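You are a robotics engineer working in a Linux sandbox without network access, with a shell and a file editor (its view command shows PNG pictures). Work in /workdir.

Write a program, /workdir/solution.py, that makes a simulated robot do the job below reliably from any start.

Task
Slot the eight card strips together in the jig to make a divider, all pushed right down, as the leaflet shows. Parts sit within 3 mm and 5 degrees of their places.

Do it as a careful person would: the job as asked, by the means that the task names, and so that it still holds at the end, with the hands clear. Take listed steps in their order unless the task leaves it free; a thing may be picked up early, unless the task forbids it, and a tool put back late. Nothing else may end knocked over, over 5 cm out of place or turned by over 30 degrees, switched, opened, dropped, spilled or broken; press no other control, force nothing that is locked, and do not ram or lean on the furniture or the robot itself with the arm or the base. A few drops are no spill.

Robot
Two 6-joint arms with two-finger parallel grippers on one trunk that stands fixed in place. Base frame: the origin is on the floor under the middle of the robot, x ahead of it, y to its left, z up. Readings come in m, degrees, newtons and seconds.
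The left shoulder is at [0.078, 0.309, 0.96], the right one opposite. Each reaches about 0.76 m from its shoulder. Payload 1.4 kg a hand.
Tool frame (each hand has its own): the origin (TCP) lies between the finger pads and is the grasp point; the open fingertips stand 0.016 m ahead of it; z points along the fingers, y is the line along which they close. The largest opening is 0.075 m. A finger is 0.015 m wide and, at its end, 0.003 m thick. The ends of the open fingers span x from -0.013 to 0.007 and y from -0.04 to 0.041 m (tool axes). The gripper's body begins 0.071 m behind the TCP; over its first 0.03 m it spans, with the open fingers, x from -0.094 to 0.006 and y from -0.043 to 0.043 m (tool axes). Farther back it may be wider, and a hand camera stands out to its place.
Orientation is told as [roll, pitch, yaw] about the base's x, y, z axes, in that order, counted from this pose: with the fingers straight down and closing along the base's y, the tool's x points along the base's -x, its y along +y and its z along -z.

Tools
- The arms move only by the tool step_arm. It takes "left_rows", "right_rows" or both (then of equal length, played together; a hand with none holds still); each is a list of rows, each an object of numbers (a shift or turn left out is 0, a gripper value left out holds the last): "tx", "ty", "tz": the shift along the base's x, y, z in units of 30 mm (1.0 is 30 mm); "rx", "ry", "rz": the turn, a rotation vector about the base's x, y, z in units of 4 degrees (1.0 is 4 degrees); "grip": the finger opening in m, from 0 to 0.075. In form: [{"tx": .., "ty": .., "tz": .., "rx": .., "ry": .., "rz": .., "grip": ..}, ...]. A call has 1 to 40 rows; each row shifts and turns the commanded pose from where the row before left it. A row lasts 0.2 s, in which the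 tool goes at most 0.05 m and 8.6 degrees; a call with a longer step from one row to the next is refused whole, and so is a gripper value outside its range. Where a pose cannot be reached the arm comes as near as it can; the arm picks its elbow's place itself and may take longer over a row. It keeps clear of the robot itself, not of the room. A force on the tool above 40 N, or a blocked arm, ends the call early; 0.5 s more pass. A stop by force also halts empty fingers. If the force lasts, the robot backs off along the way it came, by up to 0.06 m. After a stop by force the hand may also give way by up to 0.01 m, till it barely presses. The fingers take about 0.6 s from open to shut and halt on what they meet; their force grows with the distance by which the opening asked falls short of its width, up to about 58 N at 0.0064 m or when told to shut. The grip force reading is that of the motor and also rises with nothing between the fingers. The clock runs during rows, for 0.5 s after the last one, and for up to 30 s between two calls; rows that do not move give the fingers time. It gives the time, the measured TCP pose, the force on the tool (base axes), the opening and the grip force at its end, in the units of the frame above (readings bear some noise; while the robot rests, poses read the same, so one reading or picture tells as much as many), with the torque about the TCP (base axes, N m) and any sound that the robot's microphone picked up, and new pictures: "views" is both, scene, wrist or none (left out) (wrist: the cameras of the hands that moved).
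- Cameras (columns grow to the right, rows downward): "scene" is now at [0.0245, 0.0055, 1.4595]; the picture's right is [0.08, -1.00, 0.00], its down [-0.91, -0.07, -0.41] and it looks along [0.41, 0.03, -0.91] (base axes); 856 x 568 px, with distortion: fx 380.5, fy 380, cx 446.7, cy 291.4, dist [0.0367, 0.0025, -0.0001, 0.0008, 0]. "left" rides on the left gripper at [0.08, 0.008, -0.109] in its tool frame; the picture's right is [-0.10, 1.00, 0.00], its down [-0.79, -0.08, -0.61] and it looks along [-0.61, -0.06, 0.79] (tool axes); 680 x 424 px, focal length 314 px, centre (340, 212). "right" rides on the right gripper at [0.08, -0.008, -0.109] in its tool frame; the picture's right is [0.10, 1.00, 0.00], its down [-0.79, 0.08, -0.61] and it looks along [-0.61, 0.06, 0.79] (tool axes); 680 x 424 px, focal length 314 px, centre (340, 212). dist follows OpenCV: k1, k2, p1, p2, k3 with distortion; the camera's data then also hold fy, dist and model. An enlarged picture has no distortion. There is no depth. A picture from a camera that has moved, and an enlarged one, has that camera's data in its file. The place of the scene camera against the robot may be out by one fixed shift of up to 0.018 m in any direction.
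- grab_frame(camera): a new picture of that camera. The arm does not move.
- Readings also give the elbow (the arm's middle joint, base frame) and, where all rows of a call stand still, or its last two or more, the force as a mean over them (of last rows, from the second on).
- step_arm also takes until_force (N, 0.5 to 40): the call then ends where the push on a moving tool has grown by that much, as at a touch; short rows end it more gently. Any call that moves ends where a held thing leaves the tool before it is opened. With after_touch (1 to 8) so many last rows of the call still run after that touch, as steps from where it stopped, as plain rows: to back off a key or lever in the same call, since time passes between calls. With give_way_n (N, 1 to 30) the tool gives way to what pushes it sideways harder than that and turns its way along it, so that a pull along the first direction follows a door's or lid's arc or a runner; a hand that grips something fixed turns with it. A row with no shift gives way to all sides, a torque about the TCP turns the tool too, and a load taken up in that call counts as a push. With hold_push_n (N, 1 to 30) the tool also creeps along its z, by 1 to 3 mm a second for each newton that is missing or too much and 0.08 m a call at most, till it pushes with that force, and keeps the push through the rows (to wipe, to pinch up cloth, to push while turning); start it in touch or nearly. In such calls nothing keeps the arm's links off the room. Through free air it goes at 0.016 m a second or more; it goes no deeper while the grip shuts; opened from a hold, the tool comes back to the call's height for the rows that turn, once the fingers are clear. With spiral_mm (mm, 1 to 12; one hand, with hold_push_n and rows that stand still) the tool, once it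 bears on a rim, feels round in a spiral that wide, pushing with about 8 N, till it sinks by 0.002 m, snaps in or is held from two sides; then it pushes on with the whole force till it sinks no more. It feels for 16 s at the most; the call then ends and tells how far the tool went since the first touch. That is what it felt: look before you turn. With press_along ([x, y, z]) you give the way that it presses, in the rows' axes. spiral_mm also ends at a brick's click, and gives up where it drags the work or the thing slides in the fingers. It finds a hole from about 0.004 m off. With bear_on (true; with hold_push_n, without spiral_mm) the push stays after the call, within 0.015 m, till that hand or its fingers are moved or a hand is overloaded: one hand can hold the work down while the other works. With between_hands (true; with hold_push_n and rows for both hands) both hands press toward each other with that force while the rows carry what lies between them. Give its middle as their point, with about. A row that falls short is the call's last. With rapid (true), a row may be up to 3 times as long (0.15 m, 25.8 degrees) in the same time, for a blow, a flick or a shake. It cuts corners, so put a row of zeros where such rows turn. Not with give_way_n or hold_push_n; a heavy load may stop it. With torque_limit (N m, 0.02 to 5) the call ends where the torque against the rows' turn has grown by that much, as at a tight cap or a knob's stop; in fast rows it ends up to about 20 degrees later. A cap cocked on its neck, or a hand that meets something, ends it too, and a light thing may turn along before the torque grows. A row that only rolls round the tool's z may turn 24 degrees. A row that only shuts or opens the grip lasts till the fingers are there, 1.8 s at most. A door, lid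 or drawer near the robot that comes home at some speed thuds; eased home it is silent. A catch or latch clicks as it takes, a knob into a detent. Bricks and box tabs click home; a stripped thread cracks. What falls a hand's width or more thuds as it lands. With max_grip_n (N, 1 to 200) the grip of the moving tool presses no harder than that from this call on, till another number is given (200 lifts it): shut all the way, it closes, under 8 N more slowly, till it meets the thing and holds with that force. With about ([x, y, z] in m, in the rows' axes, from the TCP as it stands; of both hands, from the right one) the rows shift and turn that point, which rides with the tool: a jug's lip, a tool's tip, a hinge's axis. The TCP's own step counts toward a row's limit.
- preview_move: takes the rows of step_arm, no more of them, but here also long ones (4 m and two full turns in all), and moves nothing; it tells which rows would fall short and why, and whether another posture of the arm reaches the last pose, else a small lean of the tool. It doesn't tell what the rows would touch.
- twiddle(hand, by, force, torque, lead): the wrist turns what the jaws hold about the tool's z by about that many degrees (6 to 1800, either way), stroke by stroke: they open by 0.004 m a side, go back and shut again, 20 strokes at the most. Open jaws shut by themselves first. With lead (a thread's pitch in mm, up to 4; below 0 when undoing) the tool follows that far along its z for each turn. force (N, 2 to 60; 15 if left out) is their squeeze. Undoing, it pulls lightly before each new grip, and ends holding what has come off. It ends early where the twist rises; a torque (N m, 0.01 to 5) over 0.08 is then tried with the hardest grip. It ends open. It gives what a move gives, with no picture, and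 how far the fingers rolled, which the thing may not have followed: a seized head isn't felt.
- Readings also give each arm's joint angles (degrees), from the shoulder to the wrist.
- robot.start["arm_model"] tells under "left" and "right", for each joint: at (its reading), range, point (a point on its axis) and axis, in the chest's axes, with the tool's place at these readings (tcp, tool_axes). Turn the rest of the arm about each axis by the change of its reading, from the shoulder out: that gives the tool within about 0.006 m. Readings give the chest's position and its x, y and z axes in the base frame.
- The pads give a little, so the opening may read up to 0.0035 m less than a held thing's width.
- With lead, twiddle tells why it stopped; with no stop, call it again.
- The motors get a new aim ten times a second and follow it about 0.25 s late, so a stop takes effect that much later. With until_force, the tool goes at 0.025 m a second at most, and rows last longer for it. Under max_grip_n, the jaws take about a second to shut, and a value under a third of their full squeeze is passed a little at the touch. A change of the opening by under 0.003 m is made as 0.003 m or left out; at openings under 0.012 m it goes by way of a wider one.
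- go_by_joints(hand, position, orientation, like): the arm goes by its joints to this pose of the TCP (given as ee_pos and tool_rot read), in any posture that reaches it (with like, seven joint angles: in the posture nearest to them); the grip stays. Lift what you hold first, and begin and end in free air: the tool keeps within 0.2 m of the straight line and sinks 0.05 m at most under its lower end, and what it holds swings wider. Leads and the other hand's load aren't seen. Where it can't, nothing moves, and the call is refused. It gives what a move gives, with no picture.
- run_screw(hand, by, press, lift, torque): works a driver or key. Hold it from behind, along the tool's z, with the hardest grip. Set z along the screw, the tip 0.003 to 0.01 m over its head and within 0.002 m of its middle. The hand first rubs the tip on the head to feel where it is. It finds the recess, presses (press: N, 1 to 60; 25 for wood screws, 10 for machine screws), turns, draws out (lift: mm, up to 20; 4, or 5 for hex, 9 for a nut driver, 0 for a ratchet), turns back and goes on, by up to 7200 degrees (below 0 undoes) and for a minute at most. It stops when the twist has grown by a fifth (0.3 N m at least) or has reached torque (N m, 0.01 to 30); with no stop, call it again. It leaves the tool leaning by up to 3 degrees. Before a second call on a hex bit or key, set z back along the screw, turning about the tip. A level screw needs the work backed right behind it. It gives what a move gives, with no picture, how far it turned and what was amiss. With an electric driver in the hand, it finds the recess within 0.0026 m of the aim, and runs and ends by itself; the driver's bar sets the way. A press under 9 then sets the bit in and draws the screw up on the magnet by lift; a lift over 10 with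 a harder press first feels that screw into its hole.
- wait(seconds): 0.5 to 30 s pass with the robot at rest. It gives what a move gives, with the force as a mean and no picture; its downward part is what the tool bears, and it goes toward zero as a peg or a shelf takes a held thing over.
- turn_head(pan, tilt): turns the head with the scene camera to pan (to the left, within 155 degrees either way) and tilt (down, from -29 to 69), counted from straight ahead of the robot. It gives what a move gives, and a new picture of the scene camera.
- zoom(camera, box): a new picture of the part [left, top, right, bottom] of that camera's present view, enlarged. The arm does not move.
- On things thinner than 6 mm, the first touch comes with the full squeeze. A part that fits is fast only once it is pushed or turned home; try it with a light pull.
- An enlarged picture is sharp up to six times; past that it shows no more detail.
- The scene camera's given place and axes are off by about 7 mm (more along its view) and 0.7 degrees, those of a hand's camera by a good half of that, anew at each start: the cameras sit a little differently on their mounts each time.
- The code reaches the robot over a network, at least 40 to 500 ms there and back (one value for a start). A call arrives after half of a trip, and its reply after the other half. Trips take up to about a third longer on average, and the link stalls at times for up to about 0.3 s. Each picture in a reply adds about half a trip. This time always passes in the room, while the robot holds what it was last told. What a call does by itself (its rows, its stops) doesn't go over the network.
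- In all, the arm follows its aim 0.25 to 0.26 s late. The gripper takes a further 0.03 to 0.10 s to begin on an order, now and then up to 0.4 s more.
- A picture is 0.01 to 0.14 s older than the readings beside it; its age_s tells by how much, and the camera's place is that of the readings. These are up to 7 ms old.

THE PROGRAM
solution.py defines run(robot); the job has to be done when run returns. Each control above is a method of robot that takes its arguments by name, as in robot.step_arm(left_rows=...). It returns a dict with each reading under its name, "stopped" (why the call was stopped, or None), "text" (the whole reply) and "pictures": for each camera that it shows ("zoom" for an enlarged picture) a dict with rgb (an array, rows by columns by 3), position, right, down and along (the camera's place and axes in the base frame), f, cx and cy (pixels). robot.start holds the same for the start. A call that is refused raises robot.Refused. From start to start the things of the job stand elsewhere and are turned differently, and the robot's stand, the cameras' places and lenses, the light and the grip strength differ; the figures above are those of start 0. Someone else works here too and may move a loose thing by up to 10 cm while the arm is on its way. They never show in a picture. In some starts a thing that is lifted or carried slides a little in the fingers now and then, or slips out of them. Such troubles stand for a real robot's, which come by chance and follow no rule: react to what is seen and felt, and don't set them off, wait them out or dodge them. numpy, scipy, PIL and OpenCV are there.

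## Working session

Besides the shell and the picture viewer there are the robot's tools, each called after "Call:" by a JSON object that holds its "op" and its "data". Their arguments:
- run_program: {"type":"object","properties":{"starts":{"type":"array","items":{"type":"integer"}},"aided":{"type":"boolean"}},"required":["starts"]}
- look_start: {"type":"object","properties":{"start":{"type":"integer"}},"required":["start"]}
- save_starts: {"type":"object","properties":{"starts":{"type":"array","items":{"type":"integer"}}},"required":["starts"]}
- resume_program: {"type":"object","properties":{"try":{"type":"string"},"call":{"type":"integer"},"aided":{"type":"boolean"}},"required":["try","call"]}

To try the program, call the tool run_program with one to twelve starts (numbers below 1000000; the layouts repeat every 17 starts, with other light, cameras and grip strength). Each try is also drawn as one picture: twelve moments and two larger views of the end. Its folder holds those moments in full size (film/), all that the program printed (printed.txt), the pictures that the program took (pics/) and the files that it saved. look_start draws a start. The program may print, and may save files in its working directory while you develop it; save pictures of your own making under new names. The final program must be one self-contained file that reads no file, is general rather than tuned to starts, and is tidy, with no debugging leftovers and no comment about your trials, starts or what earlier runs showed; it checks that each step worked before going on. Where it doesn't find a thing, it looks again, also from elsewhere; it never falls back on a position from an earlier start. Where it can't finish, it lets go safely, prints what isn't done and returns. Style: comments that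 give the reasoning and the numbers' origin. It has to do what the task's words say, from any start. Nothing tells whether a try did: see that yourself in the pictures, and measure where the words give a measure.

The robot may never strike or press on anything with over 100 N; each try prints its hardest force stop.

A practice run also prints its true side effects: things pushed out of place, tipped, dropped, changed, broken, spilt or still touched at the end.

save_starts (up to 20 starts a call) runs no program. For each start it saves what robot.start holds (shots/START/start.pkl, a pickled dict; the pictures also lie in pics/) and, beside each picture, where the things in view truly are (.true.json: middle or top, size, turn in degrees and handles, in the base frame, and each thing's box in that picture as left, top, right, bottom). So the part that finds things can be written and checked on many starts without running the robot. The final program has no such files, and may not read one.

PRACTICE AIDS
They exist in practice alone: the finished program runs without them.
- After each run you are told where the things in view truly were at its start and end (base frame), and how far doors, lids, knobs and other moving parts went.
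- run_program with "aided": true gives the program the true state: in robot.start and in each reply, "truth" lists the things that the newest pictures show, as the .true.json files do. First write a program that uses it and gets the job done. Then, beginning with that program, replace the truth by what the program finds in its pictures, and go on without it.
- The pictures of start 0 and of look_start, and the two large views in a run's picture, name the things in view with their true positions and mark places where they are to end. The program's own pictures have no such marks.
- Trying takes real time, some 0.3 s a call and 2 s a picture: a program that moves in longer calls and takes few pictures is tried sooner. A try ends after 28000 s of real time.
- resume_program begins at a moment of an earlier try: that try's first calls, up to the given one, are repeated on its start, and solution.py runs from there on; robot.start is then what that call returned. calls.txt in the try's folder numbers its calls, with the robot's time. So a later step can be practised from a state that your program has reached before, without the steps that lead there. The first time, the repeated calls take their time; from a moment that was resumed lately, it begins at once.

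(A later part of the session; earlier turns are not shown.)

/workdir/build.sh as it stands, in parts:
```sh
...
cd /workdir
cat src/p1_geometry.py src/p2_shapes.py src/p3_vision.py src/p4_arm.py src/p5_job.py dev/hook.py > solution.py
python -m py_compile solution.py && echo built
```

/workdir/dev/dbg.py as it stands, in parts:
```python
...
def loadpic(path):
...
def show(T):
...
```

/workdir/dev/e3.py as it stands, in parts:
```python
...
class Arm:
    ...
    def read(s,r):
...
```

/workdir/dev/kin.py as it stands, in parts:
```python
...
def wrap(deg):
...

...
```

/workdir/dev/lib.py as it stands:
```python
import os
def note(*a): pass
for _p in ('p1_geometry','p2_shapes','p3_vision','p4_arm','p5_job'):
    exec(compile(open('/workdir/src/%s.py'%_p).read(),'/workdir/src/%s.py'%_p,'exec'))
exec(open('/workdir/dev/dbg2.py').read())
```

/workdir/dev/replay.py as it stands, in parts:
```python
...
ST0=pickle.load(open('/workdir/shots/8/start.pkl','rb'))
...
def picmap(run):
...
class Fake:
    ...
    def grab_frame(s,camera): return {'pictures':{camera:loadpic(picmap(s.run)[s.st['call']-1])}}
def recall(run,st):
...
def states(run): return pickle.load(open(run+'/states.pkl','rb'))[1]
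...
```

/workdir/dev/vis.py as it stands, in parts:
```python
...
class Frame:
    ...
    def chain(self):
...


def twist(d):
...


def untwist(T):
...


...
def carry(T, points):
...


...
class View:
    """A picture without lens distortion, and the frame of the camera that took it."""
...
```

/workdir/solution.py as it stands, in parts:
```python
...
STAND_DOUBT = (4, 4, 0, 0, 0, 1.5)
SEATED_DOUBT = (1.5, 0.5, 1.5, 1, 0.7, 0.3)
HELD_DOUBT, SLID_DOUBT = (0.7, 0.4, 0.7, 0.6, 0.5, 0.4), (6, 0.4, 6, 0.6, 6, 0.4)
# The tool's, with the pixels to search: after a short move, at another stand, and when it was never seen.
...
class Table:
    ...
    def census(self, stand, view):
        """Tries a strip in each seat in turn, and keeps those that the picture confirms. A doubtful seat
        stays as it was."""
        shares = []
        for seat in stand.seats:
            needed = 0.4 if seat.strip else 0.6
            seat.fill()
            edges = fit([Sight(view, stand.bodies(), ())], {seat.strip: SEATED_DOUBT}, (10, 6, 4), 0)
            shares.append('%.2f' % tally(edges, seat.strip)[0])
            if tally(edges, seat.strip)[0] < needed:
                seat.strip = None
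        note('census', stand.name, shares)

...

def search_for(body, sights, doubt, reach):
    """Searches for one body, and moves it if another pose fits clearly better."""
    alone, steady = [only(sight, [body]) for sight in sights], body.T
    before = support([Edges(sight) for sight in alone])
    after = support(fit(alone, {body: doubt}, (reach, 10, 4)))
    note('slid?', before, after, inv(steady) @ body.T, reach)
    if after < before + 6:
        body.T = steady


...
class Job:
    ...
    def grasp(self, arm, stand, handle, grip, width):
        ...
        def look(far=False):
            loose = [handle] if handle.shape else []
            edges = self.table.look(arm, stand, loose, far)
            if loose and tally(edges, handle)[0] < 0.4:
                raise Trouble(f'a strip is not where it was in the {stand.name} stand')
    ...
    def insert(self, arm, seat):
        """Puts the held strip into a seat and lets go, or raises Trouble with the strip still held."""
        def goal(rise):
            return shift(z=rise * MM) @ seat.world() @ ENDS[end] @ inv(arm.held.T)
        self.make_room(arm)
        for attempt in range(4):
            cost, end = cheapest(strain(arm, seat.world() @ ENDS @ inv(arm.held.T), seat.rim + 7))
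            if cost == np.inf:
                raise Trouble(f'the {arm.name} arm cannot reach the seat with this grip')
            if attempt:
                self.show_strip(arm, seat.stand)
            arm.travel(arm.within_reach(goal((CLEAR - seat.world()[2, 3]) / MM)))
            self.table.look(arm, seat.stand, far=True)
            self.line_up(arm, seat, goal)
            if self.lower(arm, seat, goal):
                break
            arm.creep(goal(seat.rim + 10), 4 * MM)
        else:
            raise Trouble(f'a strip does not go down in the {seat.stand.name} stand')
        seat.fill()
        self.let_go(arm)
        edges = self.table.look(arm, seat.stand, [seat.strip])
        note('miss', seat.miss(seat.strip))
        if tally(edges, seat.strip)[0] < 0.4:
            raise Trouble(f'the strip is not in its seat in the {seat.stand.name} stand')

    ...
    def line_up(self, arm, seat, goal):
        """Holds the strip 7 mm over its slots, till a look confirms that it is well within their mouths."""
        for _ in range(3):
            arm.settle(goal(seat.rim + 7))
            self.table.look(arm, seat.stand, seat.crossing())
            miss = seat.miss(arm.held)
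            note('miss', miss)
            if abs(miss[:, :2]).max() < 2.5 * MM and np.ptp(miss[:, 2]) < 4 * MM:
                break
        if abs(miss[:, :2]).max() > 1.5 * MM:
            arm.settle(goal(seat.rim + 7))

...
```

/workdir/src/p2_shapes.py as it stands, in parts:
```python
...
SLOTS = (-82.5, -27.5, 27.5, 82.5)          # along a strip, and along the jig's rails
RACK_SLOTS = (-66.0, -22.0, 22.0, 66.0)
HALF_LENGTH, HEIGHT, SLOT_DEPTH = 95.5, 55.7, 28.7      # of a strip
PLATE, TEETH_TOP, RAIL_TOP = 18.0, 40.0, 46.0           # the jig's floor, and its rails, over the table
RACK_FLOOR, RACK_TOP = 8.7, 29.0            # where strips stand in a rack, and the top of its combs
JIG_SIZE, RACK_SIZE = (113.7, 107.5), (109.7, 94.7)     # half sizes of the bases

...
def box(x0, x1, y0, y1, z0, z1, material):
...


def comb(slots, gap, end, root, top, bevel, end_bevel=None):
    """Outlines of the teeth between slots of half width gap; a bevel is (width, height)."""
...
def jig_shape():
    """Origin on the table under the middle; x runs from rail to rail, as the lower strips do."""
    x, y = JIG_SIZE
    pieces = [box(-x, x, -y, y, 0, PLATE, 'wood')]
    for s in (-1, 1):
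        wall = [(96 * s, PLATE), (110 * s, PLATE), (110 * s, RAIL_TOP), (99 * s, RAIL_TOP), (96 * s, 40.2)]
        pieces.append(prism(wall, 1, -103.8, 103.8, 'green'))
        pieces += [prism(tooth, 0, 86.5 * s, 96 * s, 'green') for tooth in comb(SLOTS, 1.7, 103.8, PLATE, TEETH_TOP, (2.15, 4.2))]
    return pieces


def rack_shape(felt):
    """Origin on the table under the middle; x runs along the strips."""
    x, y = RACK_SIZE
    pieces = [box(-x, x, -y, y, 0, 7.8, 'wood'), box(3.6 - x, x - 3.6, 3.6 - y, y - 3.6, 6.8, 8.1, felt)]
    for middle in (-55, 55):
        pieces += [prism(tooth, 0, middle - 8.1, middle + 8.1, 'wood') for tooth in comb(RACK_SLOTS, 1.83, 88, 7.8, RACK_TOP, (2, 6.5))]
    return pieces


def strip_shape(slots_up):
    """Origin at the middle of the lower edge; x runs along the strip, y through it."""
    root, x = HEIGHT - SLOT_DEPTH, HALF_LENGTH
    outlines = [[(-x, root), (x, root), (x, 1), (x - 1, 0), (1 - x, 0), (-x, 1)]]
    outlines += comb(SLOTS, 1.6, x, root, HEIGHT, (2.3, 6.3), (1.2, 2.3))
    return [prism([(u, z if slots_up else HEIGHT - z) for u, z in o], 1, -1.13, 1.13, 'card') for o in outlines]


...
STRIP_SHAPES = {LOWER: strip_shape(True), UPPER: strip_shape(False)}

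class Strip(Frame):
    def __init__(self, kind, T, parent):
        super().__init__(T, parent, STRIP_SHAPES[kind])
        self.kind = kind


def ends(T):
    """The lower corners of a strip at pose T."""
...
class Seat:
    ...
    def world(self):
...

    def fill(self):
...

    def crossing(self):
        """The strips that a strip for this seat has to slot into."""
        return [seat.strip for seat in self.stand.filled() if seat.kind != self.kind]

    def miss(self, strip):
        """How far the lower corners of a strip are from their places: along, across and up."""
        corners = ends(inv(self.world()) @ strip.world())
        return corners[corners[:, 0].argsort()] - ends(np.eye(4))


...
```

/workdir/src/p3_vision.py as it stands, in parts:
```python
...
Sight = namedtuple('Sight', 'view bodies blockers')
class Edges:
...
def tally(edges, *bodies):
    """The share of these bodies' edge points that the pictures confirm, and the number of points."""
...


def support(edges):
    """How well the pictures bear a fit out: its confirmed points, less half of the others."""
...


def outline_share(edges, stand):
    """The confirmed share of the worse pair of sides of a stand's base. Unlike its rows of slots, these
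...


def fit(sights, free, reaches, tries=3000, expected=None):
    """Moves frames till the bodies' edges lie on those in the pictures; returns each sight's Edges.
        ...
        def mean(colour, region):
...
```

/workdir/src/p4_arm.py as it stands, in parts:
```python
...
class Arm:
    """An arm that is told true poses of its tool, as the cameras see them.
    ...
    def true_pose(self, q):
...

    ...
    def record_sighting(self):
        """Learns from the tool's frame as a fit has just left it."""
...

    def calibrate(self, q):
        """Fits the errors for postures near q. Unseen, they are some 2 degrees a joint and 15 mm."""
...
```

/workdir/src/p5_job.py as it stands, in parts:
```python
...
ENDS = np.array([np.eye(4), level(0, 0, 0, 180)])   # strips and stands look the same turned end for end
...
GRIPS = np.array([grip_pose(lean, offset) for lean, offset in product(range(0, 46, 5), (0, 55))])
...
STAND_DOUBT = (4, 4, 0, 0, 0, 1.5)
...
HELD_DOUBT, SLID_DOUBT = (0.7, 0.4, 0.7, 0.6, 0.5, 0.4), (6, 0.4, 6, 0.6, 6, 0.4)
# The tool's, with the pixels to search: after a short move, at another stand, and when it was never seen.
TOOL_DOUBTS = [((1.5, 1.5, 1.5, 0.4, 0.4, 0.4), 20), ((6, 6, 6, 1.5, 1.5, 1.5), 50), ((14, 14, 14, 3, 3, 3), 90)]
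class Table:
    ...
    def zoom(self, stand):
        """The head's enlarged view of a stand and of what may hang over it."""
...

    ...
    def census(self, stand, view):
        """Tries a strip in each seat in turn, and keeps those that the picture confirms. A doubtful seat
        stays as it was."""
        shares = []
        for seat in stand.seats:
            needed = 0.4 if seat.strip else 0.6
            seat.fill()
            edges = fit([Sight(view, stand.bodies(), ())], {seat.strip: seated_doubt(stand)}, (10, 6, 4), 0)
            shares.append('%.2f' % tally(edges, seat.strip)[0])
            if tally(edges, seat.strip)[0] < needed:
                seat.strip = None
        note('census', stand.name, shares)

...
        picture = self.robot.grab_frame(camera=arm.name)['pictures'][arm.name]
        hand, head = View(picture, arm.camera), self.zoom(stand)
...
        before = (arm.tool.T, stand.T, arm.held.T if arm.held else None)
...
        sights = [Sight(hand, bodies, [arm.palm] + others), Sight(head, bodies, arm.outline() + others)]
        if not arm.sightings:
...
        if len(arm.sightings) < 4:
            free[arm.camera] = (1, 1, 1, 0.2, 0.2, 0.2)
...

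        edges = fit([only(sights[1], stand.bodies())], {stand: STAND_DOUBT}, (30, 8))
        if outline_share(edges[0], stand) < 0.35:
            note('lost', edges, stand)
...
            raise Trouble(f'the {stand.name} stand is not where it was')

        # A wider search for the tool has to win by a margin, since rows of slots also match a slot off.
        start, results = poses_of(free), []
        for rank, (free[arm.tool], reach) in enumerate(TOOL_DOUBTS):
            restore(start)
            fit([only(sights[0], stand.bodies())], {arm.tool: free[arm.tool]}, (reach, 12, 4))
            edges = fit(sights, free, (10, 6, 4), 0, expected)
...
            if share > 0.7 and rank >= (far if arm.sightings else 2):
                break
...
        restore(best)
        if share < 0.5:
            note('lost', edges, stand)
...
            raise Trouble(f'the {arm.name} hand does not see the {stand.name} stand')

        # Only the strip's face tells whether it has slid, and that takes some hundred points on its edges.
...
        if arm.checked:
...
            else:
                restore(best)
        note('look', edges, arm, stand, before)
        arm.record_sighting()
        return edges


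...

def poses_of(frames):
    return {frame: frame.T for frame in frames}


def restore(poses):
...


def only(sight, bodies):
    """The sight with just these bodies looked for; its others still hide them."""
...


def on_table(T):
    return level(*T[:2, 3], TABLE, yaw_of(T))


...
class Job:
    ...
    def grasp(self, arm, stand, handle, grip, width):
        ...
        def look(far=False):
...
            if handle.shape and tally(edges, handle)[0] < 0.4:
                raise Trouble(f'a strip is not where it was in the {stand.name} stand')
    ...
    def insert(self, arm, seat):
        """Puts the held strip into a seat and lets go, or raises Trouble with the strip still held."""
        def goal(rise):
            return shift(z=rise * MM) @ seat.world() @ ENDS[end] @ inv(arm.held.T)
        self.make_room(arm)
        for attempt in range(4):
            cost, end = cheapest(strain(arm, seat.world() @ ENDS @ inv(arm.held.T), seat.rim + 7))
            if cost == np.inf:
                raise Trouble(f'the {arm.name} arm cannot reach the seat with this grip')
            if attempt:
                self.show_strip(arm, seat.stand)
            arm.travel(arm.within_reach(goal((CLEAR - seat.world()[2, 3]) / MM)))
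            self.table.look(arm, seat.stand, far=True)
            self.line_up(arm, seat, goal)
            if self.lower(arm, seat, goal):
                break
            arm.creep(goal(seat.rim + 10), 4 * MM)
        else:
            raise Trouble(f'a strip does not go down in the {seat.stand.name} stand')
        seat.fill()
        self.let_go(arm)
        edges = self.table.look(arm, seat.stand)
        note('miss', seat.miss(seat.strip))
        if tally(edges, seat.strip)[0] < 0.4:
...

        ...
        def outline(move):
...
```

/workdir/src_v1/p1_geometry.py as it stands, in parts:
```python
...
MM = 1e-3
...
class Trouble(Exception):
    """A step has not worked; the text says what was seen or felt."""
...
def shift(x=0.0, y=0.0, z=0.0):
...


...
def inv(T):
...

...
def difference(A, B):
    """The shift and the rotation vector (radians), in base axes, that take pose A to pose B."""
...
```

```bash
cd /workdir; python - <<'E'
exec(open('dev/replay.py').read())
for st in states('runs/015_start27')[-6:]: print(st['n'],st['q'],st['errors'][:6],st['errors'][6:]*1e3)
a=Arm(Fake(0,0),'right'); print(a.chain.lo,a.chain.hi,a.chain.length,np.array(ST0['arm_model']['right']['range']))
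Q=np.array([s['q'] for r in glob.glob('runs/015_*') for s in states(r)]); print(np.percentile(Q,[0,5,50,95,100],axis=0))
E
cat dev/patch1.py >/dev/null; python - <<'E'
import cv2,numpy as np
a=[cv2.imread('/workdir/runs/015_start26/fits/%03d.jpg'%n) for n in (66,67)]
cv2.imwrite('/workdir/view/a.png',np.vstack(a))
E
```

```text
39 [35.14 53.61 58.86 63.1  89.7   3.93] [ 1.26 -0.67 -0.65 -3.61  1.34  2.4 ] [-11.97  -6.86  -3.61]
40 [  8.52  13.09 126.08  10.22 102.46  15.21] [-1.44 -0.29 -0.91 -0.77 -0.45  2.1 ] [-6.02 -8.12 -4.19]
41 [  8.66  21.71 129.79  -1.67 103.07  16.08] [-1.06 -0.37 -0.67 -1.39 -0.63  2.46] [ -7.13 -12.15  -3.02]
42 [ 39.29  58.27  38.98  66.15  60.01 -58.73] [-1.16 -0.11 -0.94 -0.92 -0.3   2.33] [ -7.21 -10.32  -3.09]
43 [ 32.97  66.22  27.19  55.55  74.76 -26.39] [-0.89  0.14 -1.21 -0.86  0.4   2.64] [ -8.48 -11.59  -3.61]
44 [ 33.17  69.25  26.38  55.2   74.76 -26.  ] [-0.94  0.27 -1.21 -0.71  0.2   2.39] [ -8.02 -11.5   -3.03]
[-148.  -88.   23.  -88.    2. -118.] [173. 118. 175.  80. 178. 118.] [0.26 0.25 0.07] [[-148.  173.]
 [ -88.  118.]
 [   0.    0.]
 [   2.  175.]
 [ -88.   88.]
 [   2.  178.]
 [-118.  118.]]
[[-18.82   0.32  19.37  -1.67  58.65 -90.8 ]
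 [ -7.34  22.24  32.82  22.64  74.76 -57.72]
 [ 33.19  49.73  63.98  57.39  89.21  -3.86]
 [ 51.01  64.47 110.81  74.98  99.88  36.59]
 [ 58.77  71.81 135.34  78.7  115.12  54.63]]
```

View /workdir/view/a.png

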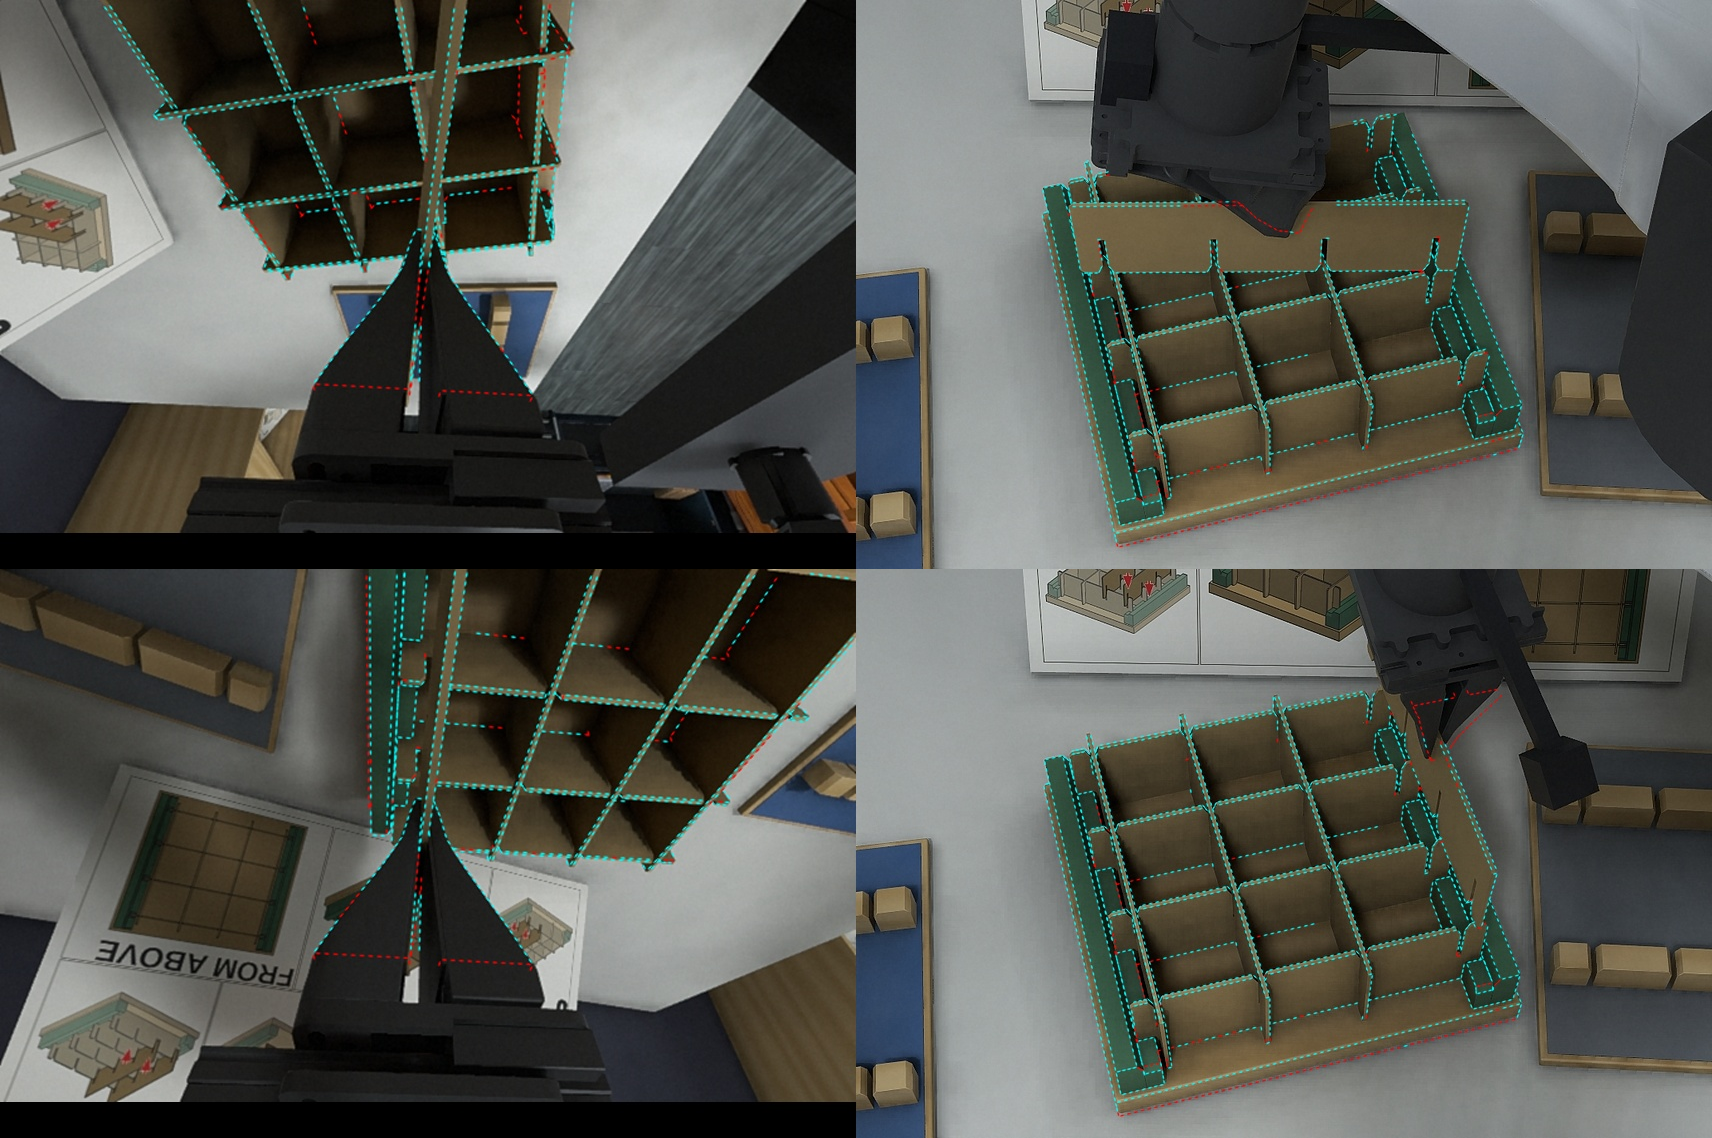

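```bash
cd /workdir; cp -r src src_v2; python - <<'E'
s=open('src/p2_shapes.py').read()
s=s.replace("HALF_LENGTH, HEIGHT, SLOT_DEPTH = 95.5, 55.7, 28.7 ","HALF_LENGTH, HEIGHT, SLOT_DEPTH = 95.6, 55.5, 28.3 ")
s=s.replace("= 18.0, 40.0, 46.0 ","= 18.2, 40.2, 45.8 ").replace("RACK_FLOOR, RACK_TOP = 8.7, 29.0","RACK_FLOOR, RACK_TOP = 8.3, 28.3").replace("(113.7, 107.5), (109.7, 94.7) ","(113.8, 107.7), (110.0, 94.8) ")
s=s.replace("pieces = [box(-x, x, -y, y, 0, PLATE, 'wood')]","pieces = [box(-x, x, -y, y, 3.4, PLATE, 'wood')]    # its rounded lower edge shows that high")
s=s.replace("wall = [(96 * s, PLATE), (110 * s, PLATE), (110 * s, RAIL_TOP), (99 * s, RAIL_TOP), (96 * s, 40.2)]","wall = [(95.8 * s, PLATE), (110 * s, PLATE), (110 * s, RAIL_TOP), (99 * s, RAIL_TOP), (95.8 * s, TEETH_TOP)]")
s=s.replace("-103.8, 103.8","-103.7, 103.7").replace("86.5 * s, 96 * s","86.4 * s, 95.8 * s").replace("1.7, 103.8, PLATE, TEETH_TOP, (2.15, 4.2)","1.7, 103.7, PLATE, TEETH_TOP, (2.1, 4.4)")
s=s.replace("[box(-x, x, -y, y, 0, 7.8, 'wood'), box(3.6 - x, x - 3.6, 3.6 - y, y - 3.6, 6.8, 8.1, felt)]","[box(-x, x, -y, y, 0, 7, 'wood'), box(3.9 - x, x - 3.9, 3.9 - y, y - 3.9, 6, 7.9, felt)]")
s=s.replace("middle - 8.1, middle + 8.1","middle - 8.2, middle + 8.2").replace("1.83, 88, 7.8, RACK_TOP, (2, 6.5)","1.8, 88, 7, RACK_TOP, (1.9, 5.9)")
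s=s.replace("comb(SLOTS, 1.6, x, root, HEIGHT, (2.3, 6.3), (1.2, 2.3))","comb(SLOTS, 1.3, x, root, HEIGHT, (2.55, 6.8), (1.2, 2.3))").replace("-1.13, 1.13","-1.11, 1.11")
open('src/p2_shapes.py','w').write(s)
E
cat > dev/t_seq.py <<'E'
# sequential replay of a run's looks with the present code; errors of the held strip against the truth
exec(open('dev/replay.py').read())
for f in os.environ.get('PATCH','').split(): exec(open(f).read())
VERB=int(os.environ.get('V',0)); rng=np.random.default_rng(1); SLIDE=float(os.environ.get('SLIDE',0))
def note(w,*a):
    if w=='slid': NOTES.append(a)
    if VERB>1 and w in('slid','tool'): print('   ',w,*a)
def held_error(truth,arm,stand):
    t=truth or []; name={'jig':'divider jig'}.get(stand.name,stand.name+' strip rack'); S=[x for x in t if x['name']==name]
    if not S or not arm.held: return None
    W=arm.held.world(); c=carry(W,(0,0,HEIGHT*MM/2))+np.r_[S[0]['centre'][:2]-stand.T[:2,3],0]
    x=min((x for x in t if x['name']=='divider strip'),key=lambda x:np.linalg.norm(x['centre']-c),default=None)
    if not x: return None
    d=W[:3,:3].T@(x['centre']-c)*1e3; dt=abs(wrap(2*x['tilt']))/2-np.degrees(np.arccos(min(W[2,2],1)))
    return np.r_[d,dt] if abs(d).max()<25 else None
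ALL=[]
for run in sys.argv[1:]:
    SS=states(run); tb,_,_,_,_=recall(run,SS[0]); arms={}; prev={}; E=[]; fails=0; last={}; NOTES=[]; t0=time.process_time()
    for st in SS:
        r=tb.robot=Fake(run,st)
        if st['arm'] not in arms: arms[st['arm']]=Arm(r,st['arm']); arms[st['arm']].camera.T=st['camera']
        arm=arms[st['arm']]; fresh=False
        if st['held'] and not arm.held:
            sd,i,T=last[arm.name]; seat=tb.stands[sd].seats[i]; G=min((e@g for e in ENDS for g in GRIPS),key=lambda G:np.linalg.norm(untwist(inv(seat.strip.world()@G)@T)*[10,10,10,1,1,1]))
            d=untwist(inv(seat.strip.world()@G)@T)*[1,0,1,0,1,0]; g=G if G[1,1]>0 else ENDS[1]@G
            arm.held=Strip(seat.kind,inv(g@twist(d)),arm.tool); fresh=True
            if SLIDE:
                arm.held.T=arm.held.T@shift(z=.048)@twist(np.array([rng.normal()*.004,0,rng.normal()*.004,0,np.radians(rng.normal()*4),0])*SLIDE)@shift(z=-.048); arm.held.rest=arm.held.T
        if not st['held']: arm.held=None
        for n,(T,strips) in st['stands'].items():
            s=tb.stands[n]
            if n in prev and abs(prev[n]-T).max()>1e-3: s.T=T
            prev[n]=T
            for seat,t in zip(s.seats,strips):
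                if t is None: seat.strip=None
                elif not seat.strip: seat.fill()
        if 'stand1' in st: prev[st['stand']]=st['stand1']
        arm.q,arm.opening=st['q'],st['opening']
        if st['far']: arm.calibrate(arm.q)
        arm.tool.T=arm.true_pose(arm.q)
        for side,f in zip((-1,1),arm.fingers): f.T=shift(y=side*max(arm.opening,2*MM)/2)
        stand=tb.stands[st['stand']]; head=View(loadpic(picmap(run)[st['call']]),tb.head); tb.zoom=lambda s:head; T0=arm.tool.T; NOTES.clear()
        try: edges=tb.look(arm,stand,far=st['far'])
        except Trouble as x: fails+=1; print('  ',run,st['n'],x); continue
        if st['loose']: last[arm.name]=(stand.name,st['loose'][0],arm.tool.T)
        e=held_error(st['truth'],arm,stand); slid=any(a[0] for a in NOTES)
        if e is not None: E.append(np.r_[e,slid,fresh])
        if VERB: print(st['n'],arm.name[0],stand.name,'far'*st['far'],'dtool',show(difference(T0,arm.tool.T)),'|',*(('held',show(inv(arm.held.rest)@arm.held.T),'e',e,NOTES) if arm.held else ()))
    E=np.array(E).reshape(-1,6); ALL.append(E)
    if len(E): print(run,len(E),'mean',E[:,:4].mean(0),'rms',np.sqrt((E[:,:4]**2).mean(0)),'max',abs(E[:,:4]).max(0),'slid',E[:,4].sum(),'fails',fails,'cpu/look %.2f'%((time.process_time()-t0)/len(SS)))
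E=np.vstack(ALL); print('ALL rms',np.sqrt((E[:,:4]**2).mean(0)),'95%',np.percentile(abs(E[:,:4]),95,axis=0),'slid',E[:,4].sum(),'of',E[:,5].sum())
E
python - <<'E'
s=open('/workdir/src/p2_shapes.py').read()
s=s.replace('''class Strip(Frame):
    def __init__(self, kind, T, parent):
        super().__init__(T, parent, STRIP_SHAPES[kind])
        self.kind = kind
''','''class Strip(Frame):
    """rest is the pose in its seat or in the fingers that it keeps close to."""

    def __init__(self, kind, T, parent):
        super().__init__(T, parent, STRIP_SHAPES[kind])
        self.kind, self.rest = kind, self.T
''')
a=s.index('    def crossing(self):'); b=s.index('    def miss(')
s=s[:a]+s[b:]
open('/workdir/src/p2_shapes.py','w').write(s)
s=open('/workdir/src/p5_job.py').read()
s=s.replace('''SEATED_DOUBT = (1.5, 0.5, 1.5, 1, 0.7, 0.3)
''','''# A seated strip may lean by 3 degrees in its slots; in a rack it is free to shift along itself, too.
SEATED_DOUBTS = dict(jig=(0.6, 0.4, 0.2, 1.2, 0.05, 0.15), rack=(2, 0.4, 0.2, 1.5, 0.05, 0.3))
''')
s=s.replace("{seat.strip: SEATED_DOUBT}, (10, 6, 4), 0)","{seat.strip: seated_doubt(stand)}, (10, 6, 4), 0)")
a=s.index('    def look(self'); b=s.index('def poses_of')
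s=s[:a]+'''    def look(self, arm, stand, far=False):
        """Finds a stand in the head's view, the tool against it in the hand's view, and the strips in both."""
        picture = self.robot.grab_frame(camera=arm.name)['pictures'][arm.name]
        hand, head = View(picture, arm.camera), self.zoom(stand)
        note('before', self, arm, stand, far)
        before = (arm.tool.T, stand.T, arm.held.T if arm.held else None)
        held, seated = [arm.held] if arm.held else [], stand.bodies()[1:]
        bodies, others = stand.bodies() + arm.fingers + held, [s for s in self.stands.values() if s is not stand]
        sights = [Sight(hand, bodies, [arm.palm] + others), Sight(head, bodies, arm.outline() + others)]
        if not arm.sightings:
            fit([only(sights[0], arm.fingers)], {arm.camera: (3, 3, 3, 0.4, 0.4, 0.4)}, (24, 8, 4))
        free = {stand: STAND_DOUBT, arm.tool: None, **dict.fromkeys(seated, seated_doubt(stand)), **dict.fromkeys(held, HELD_DOUBT)}
        if len(arm.sightings) < 4:
            free[arm.camera] = (1, 1, 1, 0.2, 0.2, 0.2)
        known = poses_of(free)
        expected = {**known, **{strip: strip.rest for strip in seated + held}}

        edges = fit([only(sights[1], stand.bodies())], {stand: STAND_DOUBT}, (30, 8))
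        if outline_share(edges[0], stand) < 0.35:
            note('lost', edges, stand)
            restore(known)
            raise Trouble(f'the {stand.name} stand is not where it was')

        # A wider search for the tool has to win by a margin, since rows of slots also match a slot off.
        start, results = poses_of(free), []
        for rank, (free[arm.tool], reach) in enumerate(TOOL_DOUBTS):
            restore(start)
            fit([only(sights[0], stand.bodies())], {arm.tool: free[arm.tool]}, (reach, 12, 4))
            edges = fit(sights, free, (10, 6, 4), 0, expected)
            results.append((support(edges) - 5 * rank, edges, poses_of(free), free[arm.tool]))
            _, edges, best, free[arm.tool] = max(results, key=lambda result: result[0])
            share = tally(edges[:1], *stand.bodies())[0]
            if share > 0.7 and rank >= (far if arm.sightings else 2):
                break
        note('tool', [(r[0], tally(r[1][:1], *stand.bodies())[0]) for r in results])
        restore(best)
        if share < 0.5:
            note('lost', edges, stand)
            restore(known)
            raise Trouble(f'the {arm.name} hand does not see the {stand.name} stand')

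        # Only the strip's face tells whether it has slid, and that takes some hundred points on its edges.
        arm.checked = tally(edges[1:], *held)[1] > 110
        if arm.checked:
            fit([only(sight, held) for sight in sights], {arm.held: SLID_DOUBT}, (60, 10, 4))
            slid = fit(sights, {**free, arm.held: SLID_DOUBT}, (6, 4), 0, expected)
            note('slid', support(slid) > support(edges) + 15, support(slid) - support(edges), show(inv(arm.held.rest) @ arm.held.T))
            if support(slid) > support(edges) + 15:
                arm.held.rest, edges = arm.held.T, slid
            else:
                restore(best)
        note('look', edges, arm, stand, before)
        arm.record_sighting()
        return edges


def seated_doubt(stand):
    return SEATED_DOUBTS['jig' if stand.name == 'jig' else 'rack']


'''+s[b:]
a=s.index('def search_for'); b=s.index('def on_table')
s=s[:a]+s[b:]
s=s.replace("self.table.look(arm, seat.stand, [seat.strip])","self.table.look(arm, seat.stand)").replace("self.table.look(arm, seat.stand, seat.crossing())","self.table.look(arm, seat.stand)")
s=s.replace('''            loose = [handle] if handle.shape else []
            edges = self.table.look(arm, stand, loose, far)
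            if loose and tally''','''            note('handle', handle)
            edges = self.table.look(arm, stand, far)
            if handle.shape and tally''')
open('/workdir/src/p5_job.py','w').write(s)
E
export OMP_NUM_THREADS=1 OPENBLAS_NUM_THREADS=1; (python dev/t_seq.py runs/015_start{26,22,25,27} > /tmp/a.txt 2>&1 &  python dev/t_seq.py runs/015_start{21,23,32,33} > /tmp/b.txt 2>&1; wait); cat /tmp/a.txt /tmp/b.txt
```

```text
runs/015_start26 38 mean [ 0.23 -0.05 -0.33 -0.08] rms [0.91 0.47 0.6  0.44] max [1.76 0.92 1.3  0.81] slid 0.0 fails 0 cpu/look 0.90
runs/015_start22 32 mean [-0.06 -0.04 -0.17 -0.16] rms [0.47 0.39 0.84 0.43] max [1.07 0.79 2.19 0.94] slid 0.0 fails 0 cpu/look 0.92
runs/015_start25 32 mean [-0.11 -0.28 -0.88 -0.06] rms [0.45 0.53 1.1  0.35] max [0.99 1.06 2.43 0.61] slid 1.0 fails 0 cpu/look 0.87
runs/015_start27 19 mean [-0.41  0.21 -0.71 -0.1 ] rms [0.88 0.56 0.9  0.49] max [1.96 1.24 1.59 0.91] slid 0.0 fails 0 cpu/look 0.75
ALL rms [0.7  0.48 0.86 0.42] 95% [1.41 0.83 1.81 0.81] slid 1.0 of 29.0
runs/015_start21 45 mean [-0.51 -0.12 -0.19 -0.47] rms [1.21 0.62 0.52 0.91] max [2.88 1.36 1.15 2.95] slid 1.0 fails 0 cpu/look 0.92
runs/015_start23 34 mean [-0.1   0.04 -0.15 -0.1 ] rms [0.48 0.45 0.66 0.39] max [0.92 0.95 2.46 0.69] slid 0.0 fails 0 cpu/look 0.90
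runs/015_start32 32 mean [ 0.04 -0.09 -0.2  -0.18] rms [0.89 0.4  0.61 0.41] max [2.31 0.99 1.73 0.69] slid 0.0 fails 0 cpu/look 0.89
runs/015_start33 32 mean [-0.24  0.02 -0.5   0.1 ] rms [0.74 0.3  0.59 0.42] max [1.77 0.52 1.08 0.8 ] slid 0.0 fails 0 cpu/look 0.85
ALL rms [0.9  0.47 0.59 0.61] 95% [2.07 0.95 1.06 1.12] slid 1.0 of 31.0
```

```bash
cd /workdir; export OMP_NUM_THREADS=1 OPENBLAS_NUM_THREADS=1; (SLIDE=1 V=1 python dev/t_seq.py runs/015_start{26,22} > /tmp/a.txt 2>&1 &  SLIDE=2 V=1 python dev/t_seq.py runs/015_start{33,25} > /tmp/b.txt 2>&1; wait); grep -h "ALL\|runs/" /tmp/a.txt /tmp/b.txt; grep -h "jig far" /tmp/a.txt /tmp/b.txt | grep held | sed 's/np.True_/T/; s/np.False_/F/; s/np.float64//; s/dtool.*| //' | awk 'NR%2==1' | cut -c1-150
```

```text
runs/015_start26 38 mean [ 0.5  -0.04 -0.24 -0.13] rms [1.29 0.48 0.59 0.51] max [3.45 1.01 1.26 1.16] slid 5.0 fails 0 cpu/look 0.81
runs/015_start22 32 mean [-0.16 -0.04  1.22 -0.57] rms [0.81 0.53 2.76 0.98] max [1.98 1.51 6.96 2.59] slid 3.0 fails 0 cpu/look 0.75
ALL rms [1.09 0.5  1.92 0.76] 95% [1.98 0.9  5.04 1.78] slid 8.0 of 16.0
runs/015_start33 32 mean [-0.09  0.16 -0.72  0.07] rms [0.82 0.46 0.92 0.45] max [2.36 1.57 2.76 0.86] slid 8.0 fails 0 cpu/look 0.76
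runs/015_start25 32 mean [-1.34 -0.1  -0.61 -0.28] rms [8.21 0.55 1.31 0.73] max [15.35  1.27  3.56  1.96] slid 6.0 fails 0 cpu/look 0.73
ALL rms [5.83 0.51 1.13 0.6 ] 95% [14.3   1.14  2.58  1.56] slid 14.0 of 16.0
11 l jig far held 0.0 0.0 0.0 0.0 0.0 0.0 e [ 0.15  0.82 -1.08 -0.11] [(T, (27.0), '-0.2 -0.2 -3.3 -0.2 -1.4 -0.1')]
22 l jig far held 0.0 0.0 0.0 0.0 0.0 0.0 e [ 0.81 -0.07 -0.55  0.54] [(T, (15.5), '6.4 -0.2 -3.3 -0.3 -1.8 -0.0')]
29 l jig far held 2.5 -0.2 -1.9 -0.4 -1.2 0.1 e [ 0.48  0.35 -0.26  0.55] [(F, (-1.0), '3.0 -0.2 -2.3 -0.3 -1.5 0.0')]
38 l jig far held 0.2 -0.1 -0.5 -0.3 -1.7 0.1 e [0.05 0.04 0.5  0.21] [(F, (0.5), '0.4 -0.3 -0.2 -0.3 -2.2 -0.1')]
45 r jig far held 1.5 0.3 -0.0 0.0 1.4 0.1 e [-0.11 -0.05  0.08  0.46] [(F, (-9.0), '2.3 0.3 -0.6 0.1 1.7 0.0')]
52 r jig far held 0.0 0.0 0.0 0.0 0.0 0.0 e [ 0.06 -0.33 -0.18 -0.37] [(T, (18.5), '-3.4 0.0 0.2 -0.0 0.8 -0.0')]
59 r jig far held 3.0 0.3 -0.0 0.2 -0.1 -0.0 e [-0.57  1.01  0.66 -0.73] [(F, (-7.0), '3.5 0.3 -0.2 0.2 -0.1 -0.0')]
66 r jig far held 0.0 0.0 0.0 0.0 0.0 0.0 e [-0.77  0.65  0.57 -0.63] [(T, (134.5), '5.5 0.3 -5.6 0.1 -4.0 0.0')]
69 r jig far held 0.1 0.1 0.0 0.1 -0.0 -0.0 e [ 0.27  0.2   0.02 -0.07] [(F, (2.0), '0.1 0.1 0.1 0.1 -0.0 -0.0')]
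7 l jig far held 0.0 0.0 0.0 0.0 0.0 0.0 e [-0.03 -0.92  0.49  0.35] [(T, (135.0), '10.3 -0.2 5.3 -0.1 -0.1 -0.3')]
14 l jig far held 2.0 -0.0 -0.7 -0.3 -0.5 -0.2 e [ 0.64  0.24 -0.58 -0.16] [(F, (4.0), '2.7 -0.0 -1.4 -0.2 -0.8 -0.2')]
21 l jig far held 0.0 0.0 0.0 0.0 0.0 0.0 e [-0.09 -0.5   0.78 -0.84] [(T, (118.0), '-9.3 -0.2 3.9 -0.3 1.7 -0.2')]
28 l jig far held 0.0 0.0 0.0 0.0 0.0 0.0 e [-0.17 -0.86  1.22 -0.05] [(T, (109.5), '-5.4 -0.1 -3.7 -0.3 -2.6 -0.2')]
35 r jig far held 2.4 -0.1 3.7 0.0 -0.2 0.0 e [-0.43  1.51  2.21 -0.08] [(F, (-11.5), '2.8 0.2 5.3 0.3 -0.5 0.1')]
44 r jig far held -1.5 0.3 2.5 0.1 2.4 0.2 e [ 0.04  0.89  1.59 -0.79] [(F, (2.5), '-2.0 0.2 3.5 0.3 3.0 0.1')]
51 r jig far held 0.5 0.3 0.1 0.3 0.8 0.2 e [-0.45  0.84  1.22  0.35] [(F, (3.5), '0.4 0.2 0.0 0.3 1.0 0.1')]
58 r jig far held -1.7 0.9 -3.9 0.8 1.4 0.5 e [ 0.24 -0.05 -0.94 -1.21] [(F, (11.5), '-1.8 0.4 -6.3 0.5 2.3 0.2')]
16 l jig far held 0.0 0.0 0.0 0.0 0.0 0.0 e [-0.42  1.23 -2.59 -0.66] [(T, (27.0), '-1.2 -0.0 -3.5 -0.7 -1.4 -0.1')]
23 l jig far held 0.0 0.0 0.0 0.0 0.0 0.0 e [-0.42  0.2  -0.48  0.39] [(T, (211.0), '13.2 0.0 -6.3 -0.3 -3.5 -0.2')]
30 l jig far held 0.0 0.0 0.0 0.0 0.0 0.0 e [-1.11  0.56 -0.43 -0.27] [(T, (47.5), '6.9 0.0 -4.4 -0.1 -2.9 -0.4')]
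38 l jig far held 0.0 0.0 0.0 0.0 0.0 0.0 e [-0.26 -0.33  0.31  0.7 ] [(T, (33.0), '1.2 -0.2 -0.4 -0.3 -4.3 -0.2')]
45 r jig far held 2.7 0.3 1.3 0.2 3.2 0.1 e [ 0.02  0.02 -0.17 -0.41] [(F, (0.0), '2.8 0.2 1.5 0.4 3.8 -0.0')]
54 r jig far held 0.0 0.0 0.0 0.0 0.0 0.0 e [ 0.5  -0.01 -0.98 -0.17] [(T, (132.5), '-6.8 0.2 0.3 0.4 2.2 -0.1')]
62 r jig far held 0.0 0.0 0.0 0.0 0.0 0.0 e [ 0.01  0.14 -0.65  0.17] [(T, (110.0), '6.2 0.3 1.2 0.4 -0.3 -0.1')]
69 r jig far held 0.0 0.0 0.0 0.0 0.0 0.0 e [-0.22  0.4  -0.31  0.38] [(T, (329.0), '10.2 0.2 -9.4 0.4 -8.0 -0.1')]
11 l jig far held 0.0 0.0 0.0 0.0 0.0 0.0 e [15.35 -0.32 -0.21  0.21] [(T, (159.5), '6.4 0.0 15.3 -0.2 1.7 -0.1')]
19 l jig far held 3.7 0.0 -1.0 -0.3 -1.1 -0.0 e [ 0.31 -0.17 -0.99  0.38] [(F, (-3.5), '5.1 -0.1 -2.1 -0.2 -1.6 -0.2')]
26 l jig far held 0.0 0.0 0.0 0.0 0.0 0.0 e [-13.45  -0.26  -0.42   0.21] [(T, (105.5), '-5.0 -0.1 9.6 -0.3 3.4 -0.1')]
34 l jig far held 0.0 0.0 0.0 0.0 0.0 0.0 e [-11.47   0.4   -0.97  -0.62] [(T, (101.0), '0.5 -0.2 -6.8 -0.4 -4.9 -0.1')]
41 r jig far held 0.0 0.0 0.0 0.0 0.0 0.0 e [-0.58  0.21  0.16 -0.49] [(T, (189.5), '5.1 -0.3 13.9 -0.0 -1.1 0.3')]
50 r jig far held 0.0 0.0 0.0 0.0 0.0 0.0 e [-0.56  0.3  -0.36 -0.32] [(T, (139.5), '-4.5 -0.3 10.5 0.0 5.4 0.3')]
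58 r jig far held -0.4 -0.5 2.2 -0.2 0.9 0.3 e [-0.72  1.27  1.5  -0.52] [(F, (6.0), '-0.8 -0.2 5.0 0.1 1.1 0.3')]
66 r jig far held -3.3 0.5 -2.3 0.6 2.3 0.5 e [-0.29 -1.19 -3.38 -1.86] [(F, (4.5), '-4.2 -0.2 -5.0 0.1 4.0 0.3')]
```

```bash
cd /workdir; python - <<'E'
s=open('/workdir/src/p5_job.py').read()
a=s.index("        # Only the strip's face tells"); b=s.index("        note('look', edges")
s=s[:a]+'''        # Only the strip's face tells whether it has slid, and that takes some hundred points on its edges.
        if tally(edges[1:], *held)[1] > 110:
            # Its long edges settle the height and the slant first, then its slots and ends the rest.
            for doubt in (SLID_DOUBT, (12, 0, 0.5, 0, 0.5, 0)):
                fit([only(sight, held) for sight in sights], {arm.held: doubt}, (70, 10, 4))
            slid = fit(sights, {**free, arm.held: SLID_DOUBT}, (6, 4), 0, expected)
            note('slid', support(slid) > support(edges) + 15, support(slid) - support(edges), show(inv(arm.held.rest) @ arm.held.T), tally(slid[1:], *held))
            if support(slid) > support(edges) + 15:
                arm.held.rest, edges = arm.held.T, slid
            else:
                restore(best)
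                if tally(edges[1:], *held)[1] > int(os.environ.get('RE', 160)):
                    arm.held.rest = arm.held.T
        share, count = tally(edges[1:], *held)
        arm.checked = count > 110 and share > 0.7
'''+s[b:]
s=s.replace("HELD_DOUBT, SLID_DOUBT = (0.7, 0.4, 0.7, 0.6, 0.5, 0.4), (6, 0.4, 6, 0.6, 6, 0.4)","HELD_DOUBT, SLID_DOUBT = (0.7, 0.4, 0.7, 0.6, 0.5, 0.4), (8, 0.4, 8, 0.6, 8, 0.4)")
open('/workdir/src/p5_job.py','w').write(s)
E
export OMP_NUM_THREADS=1 OPENBLAS_NUM_THREADS=1; (SLIDE=1 V=1 python dev/t_seq.py runs/015_start{26,22} > /tmp/a.txt 2>&1 &  SLIDE=2 V=1 python dev/t_seq.py runs/015_start{33,25} > /tmp/b.txt 2>&1; wait); grep -h "ALL\|runs/" /tmp/a.txt /tmp/b.txt;  (python dev/t_seq.py runs/015_start{26,22,25,27} > /tmp/c.txt 2>&1 &  V=1 python dev/t_seq.py runs/015_start{21,23,32,33} > /tmp/d.txt 2>&1; wait); grep -h "ALL\|runs/"  /tmp/c.txt /tmp/d.txt
```

```text
runs/015_start26 38 mean [ 0.17 -0.03 -0.25 -0.04] rms [0.98 0.49 0.6  0.46] max [1.77 1.01 1.26 0.76] slid 4.0 fails 0 cpu/look 0.71
runs/015_start22 32 mean [-0.3  -0.04  0.91 -0.15] rms [0.7  0.52 1.52 0.48] max [1.55 1.51 3.23 1.21] slid 3.0 fails 0 cpu/look 0.78
ALL rms [0.86 0.51 1.12 0.47] 95% [1.59 0.9  2.86 0.79] slid 7.0 of 16.0
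runs/015_start33 32 mean [-0.11  0.14 -0.72  0.09] rms [0.83 0.46 0.92 0.46] max [2.34 1.53 2.7  0.86] slid 8.0 fails 0 cpu/look 0.67
runs/015_start25 32 mean [-0.1  -0.17 -0.37 -0.11] rms [0.51 0.57 1.14 0.5 ] max [0.98 1.19 3.56 1.86] slid 6.0 fails 0 cpu/look 0.73
ALL rms [0.69 0.52 1.04 0.48] 95% [1.17 1.15 2.38 0.73] slid 14.0 of 16.0
runs/015_start26 38 mean [ 0.12 -0.03 -0.24 -0.07] rms [0.97 0.48 0.57 0.43] max [1.78 0.92 1.26 0.76] slid 0.0 fails 0 cpu/look 0.74
runs/015_start22 32 mean [-0.19 -0.06  0.35 -0.06] rms [0.53 0.37 0.68 0.42] max [1.29 0.8  1.53 0.94] slid 0.0 fails 0 cpu/look 0.77
runs/015_start25 32 mean [-0.14 -0.28 -0.81 -0.04] rms [0.45 0.52 1.04 0.35] max [0.99 1.06 2.44 0.62] slid 1.0 fails 0 cpu/look 0.73
runs/015_start27 19 mean [-0.44  0.21 -0.79 -0.11] rms [0.89 0.55 0.96 0.45] max [1.97 1.15 1.73 0.79] slid 0.0 fails 0 cpu/look 0.60
ALL rms [0.74 0.48 0.81 0.41] 95% [1.54 0.85 1.56 0.75] slid 1.0 of 29.0
runs/015_start21 45 mean [-0.51 -0.12  0.03 -0.28] rms [1.15 0.66 0.61 0.62] max [2.64 1.38 1.42 1.65] slid 0.0 fails 0 cpu/look 0.77
runs/015_start23 34 mean [-0.1   0.04 -0.15 -0.1 ] rms [0.48 0.45 0.66 0.39] max [0.92 0.95 2.46 0.69] slid 0.0 fails 0 cpu/look 0.77
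runs/015_start32 32 mean [ 0.02 -0.1  -0.19 -0.16] rms [0.85 0.41 0.59 0.41] max [2.05 0.99 1.66 0.76] slid 0.0 fails 0 cpu/look 0.75
runs/015_start33 32 mean [-0.2   0.01 -0.52  0.1 ] rms [0.74 0.3  0.6  0.43] max [1.78 0.53 1.02 0.84] slid 0.0 fails 0 cpu/look 0.66
ALL rms [0.87 0.49 0.62 0.48] 95% [1.89 0.99 1.17 0.8 ] slid 0.0 of 31.0
```

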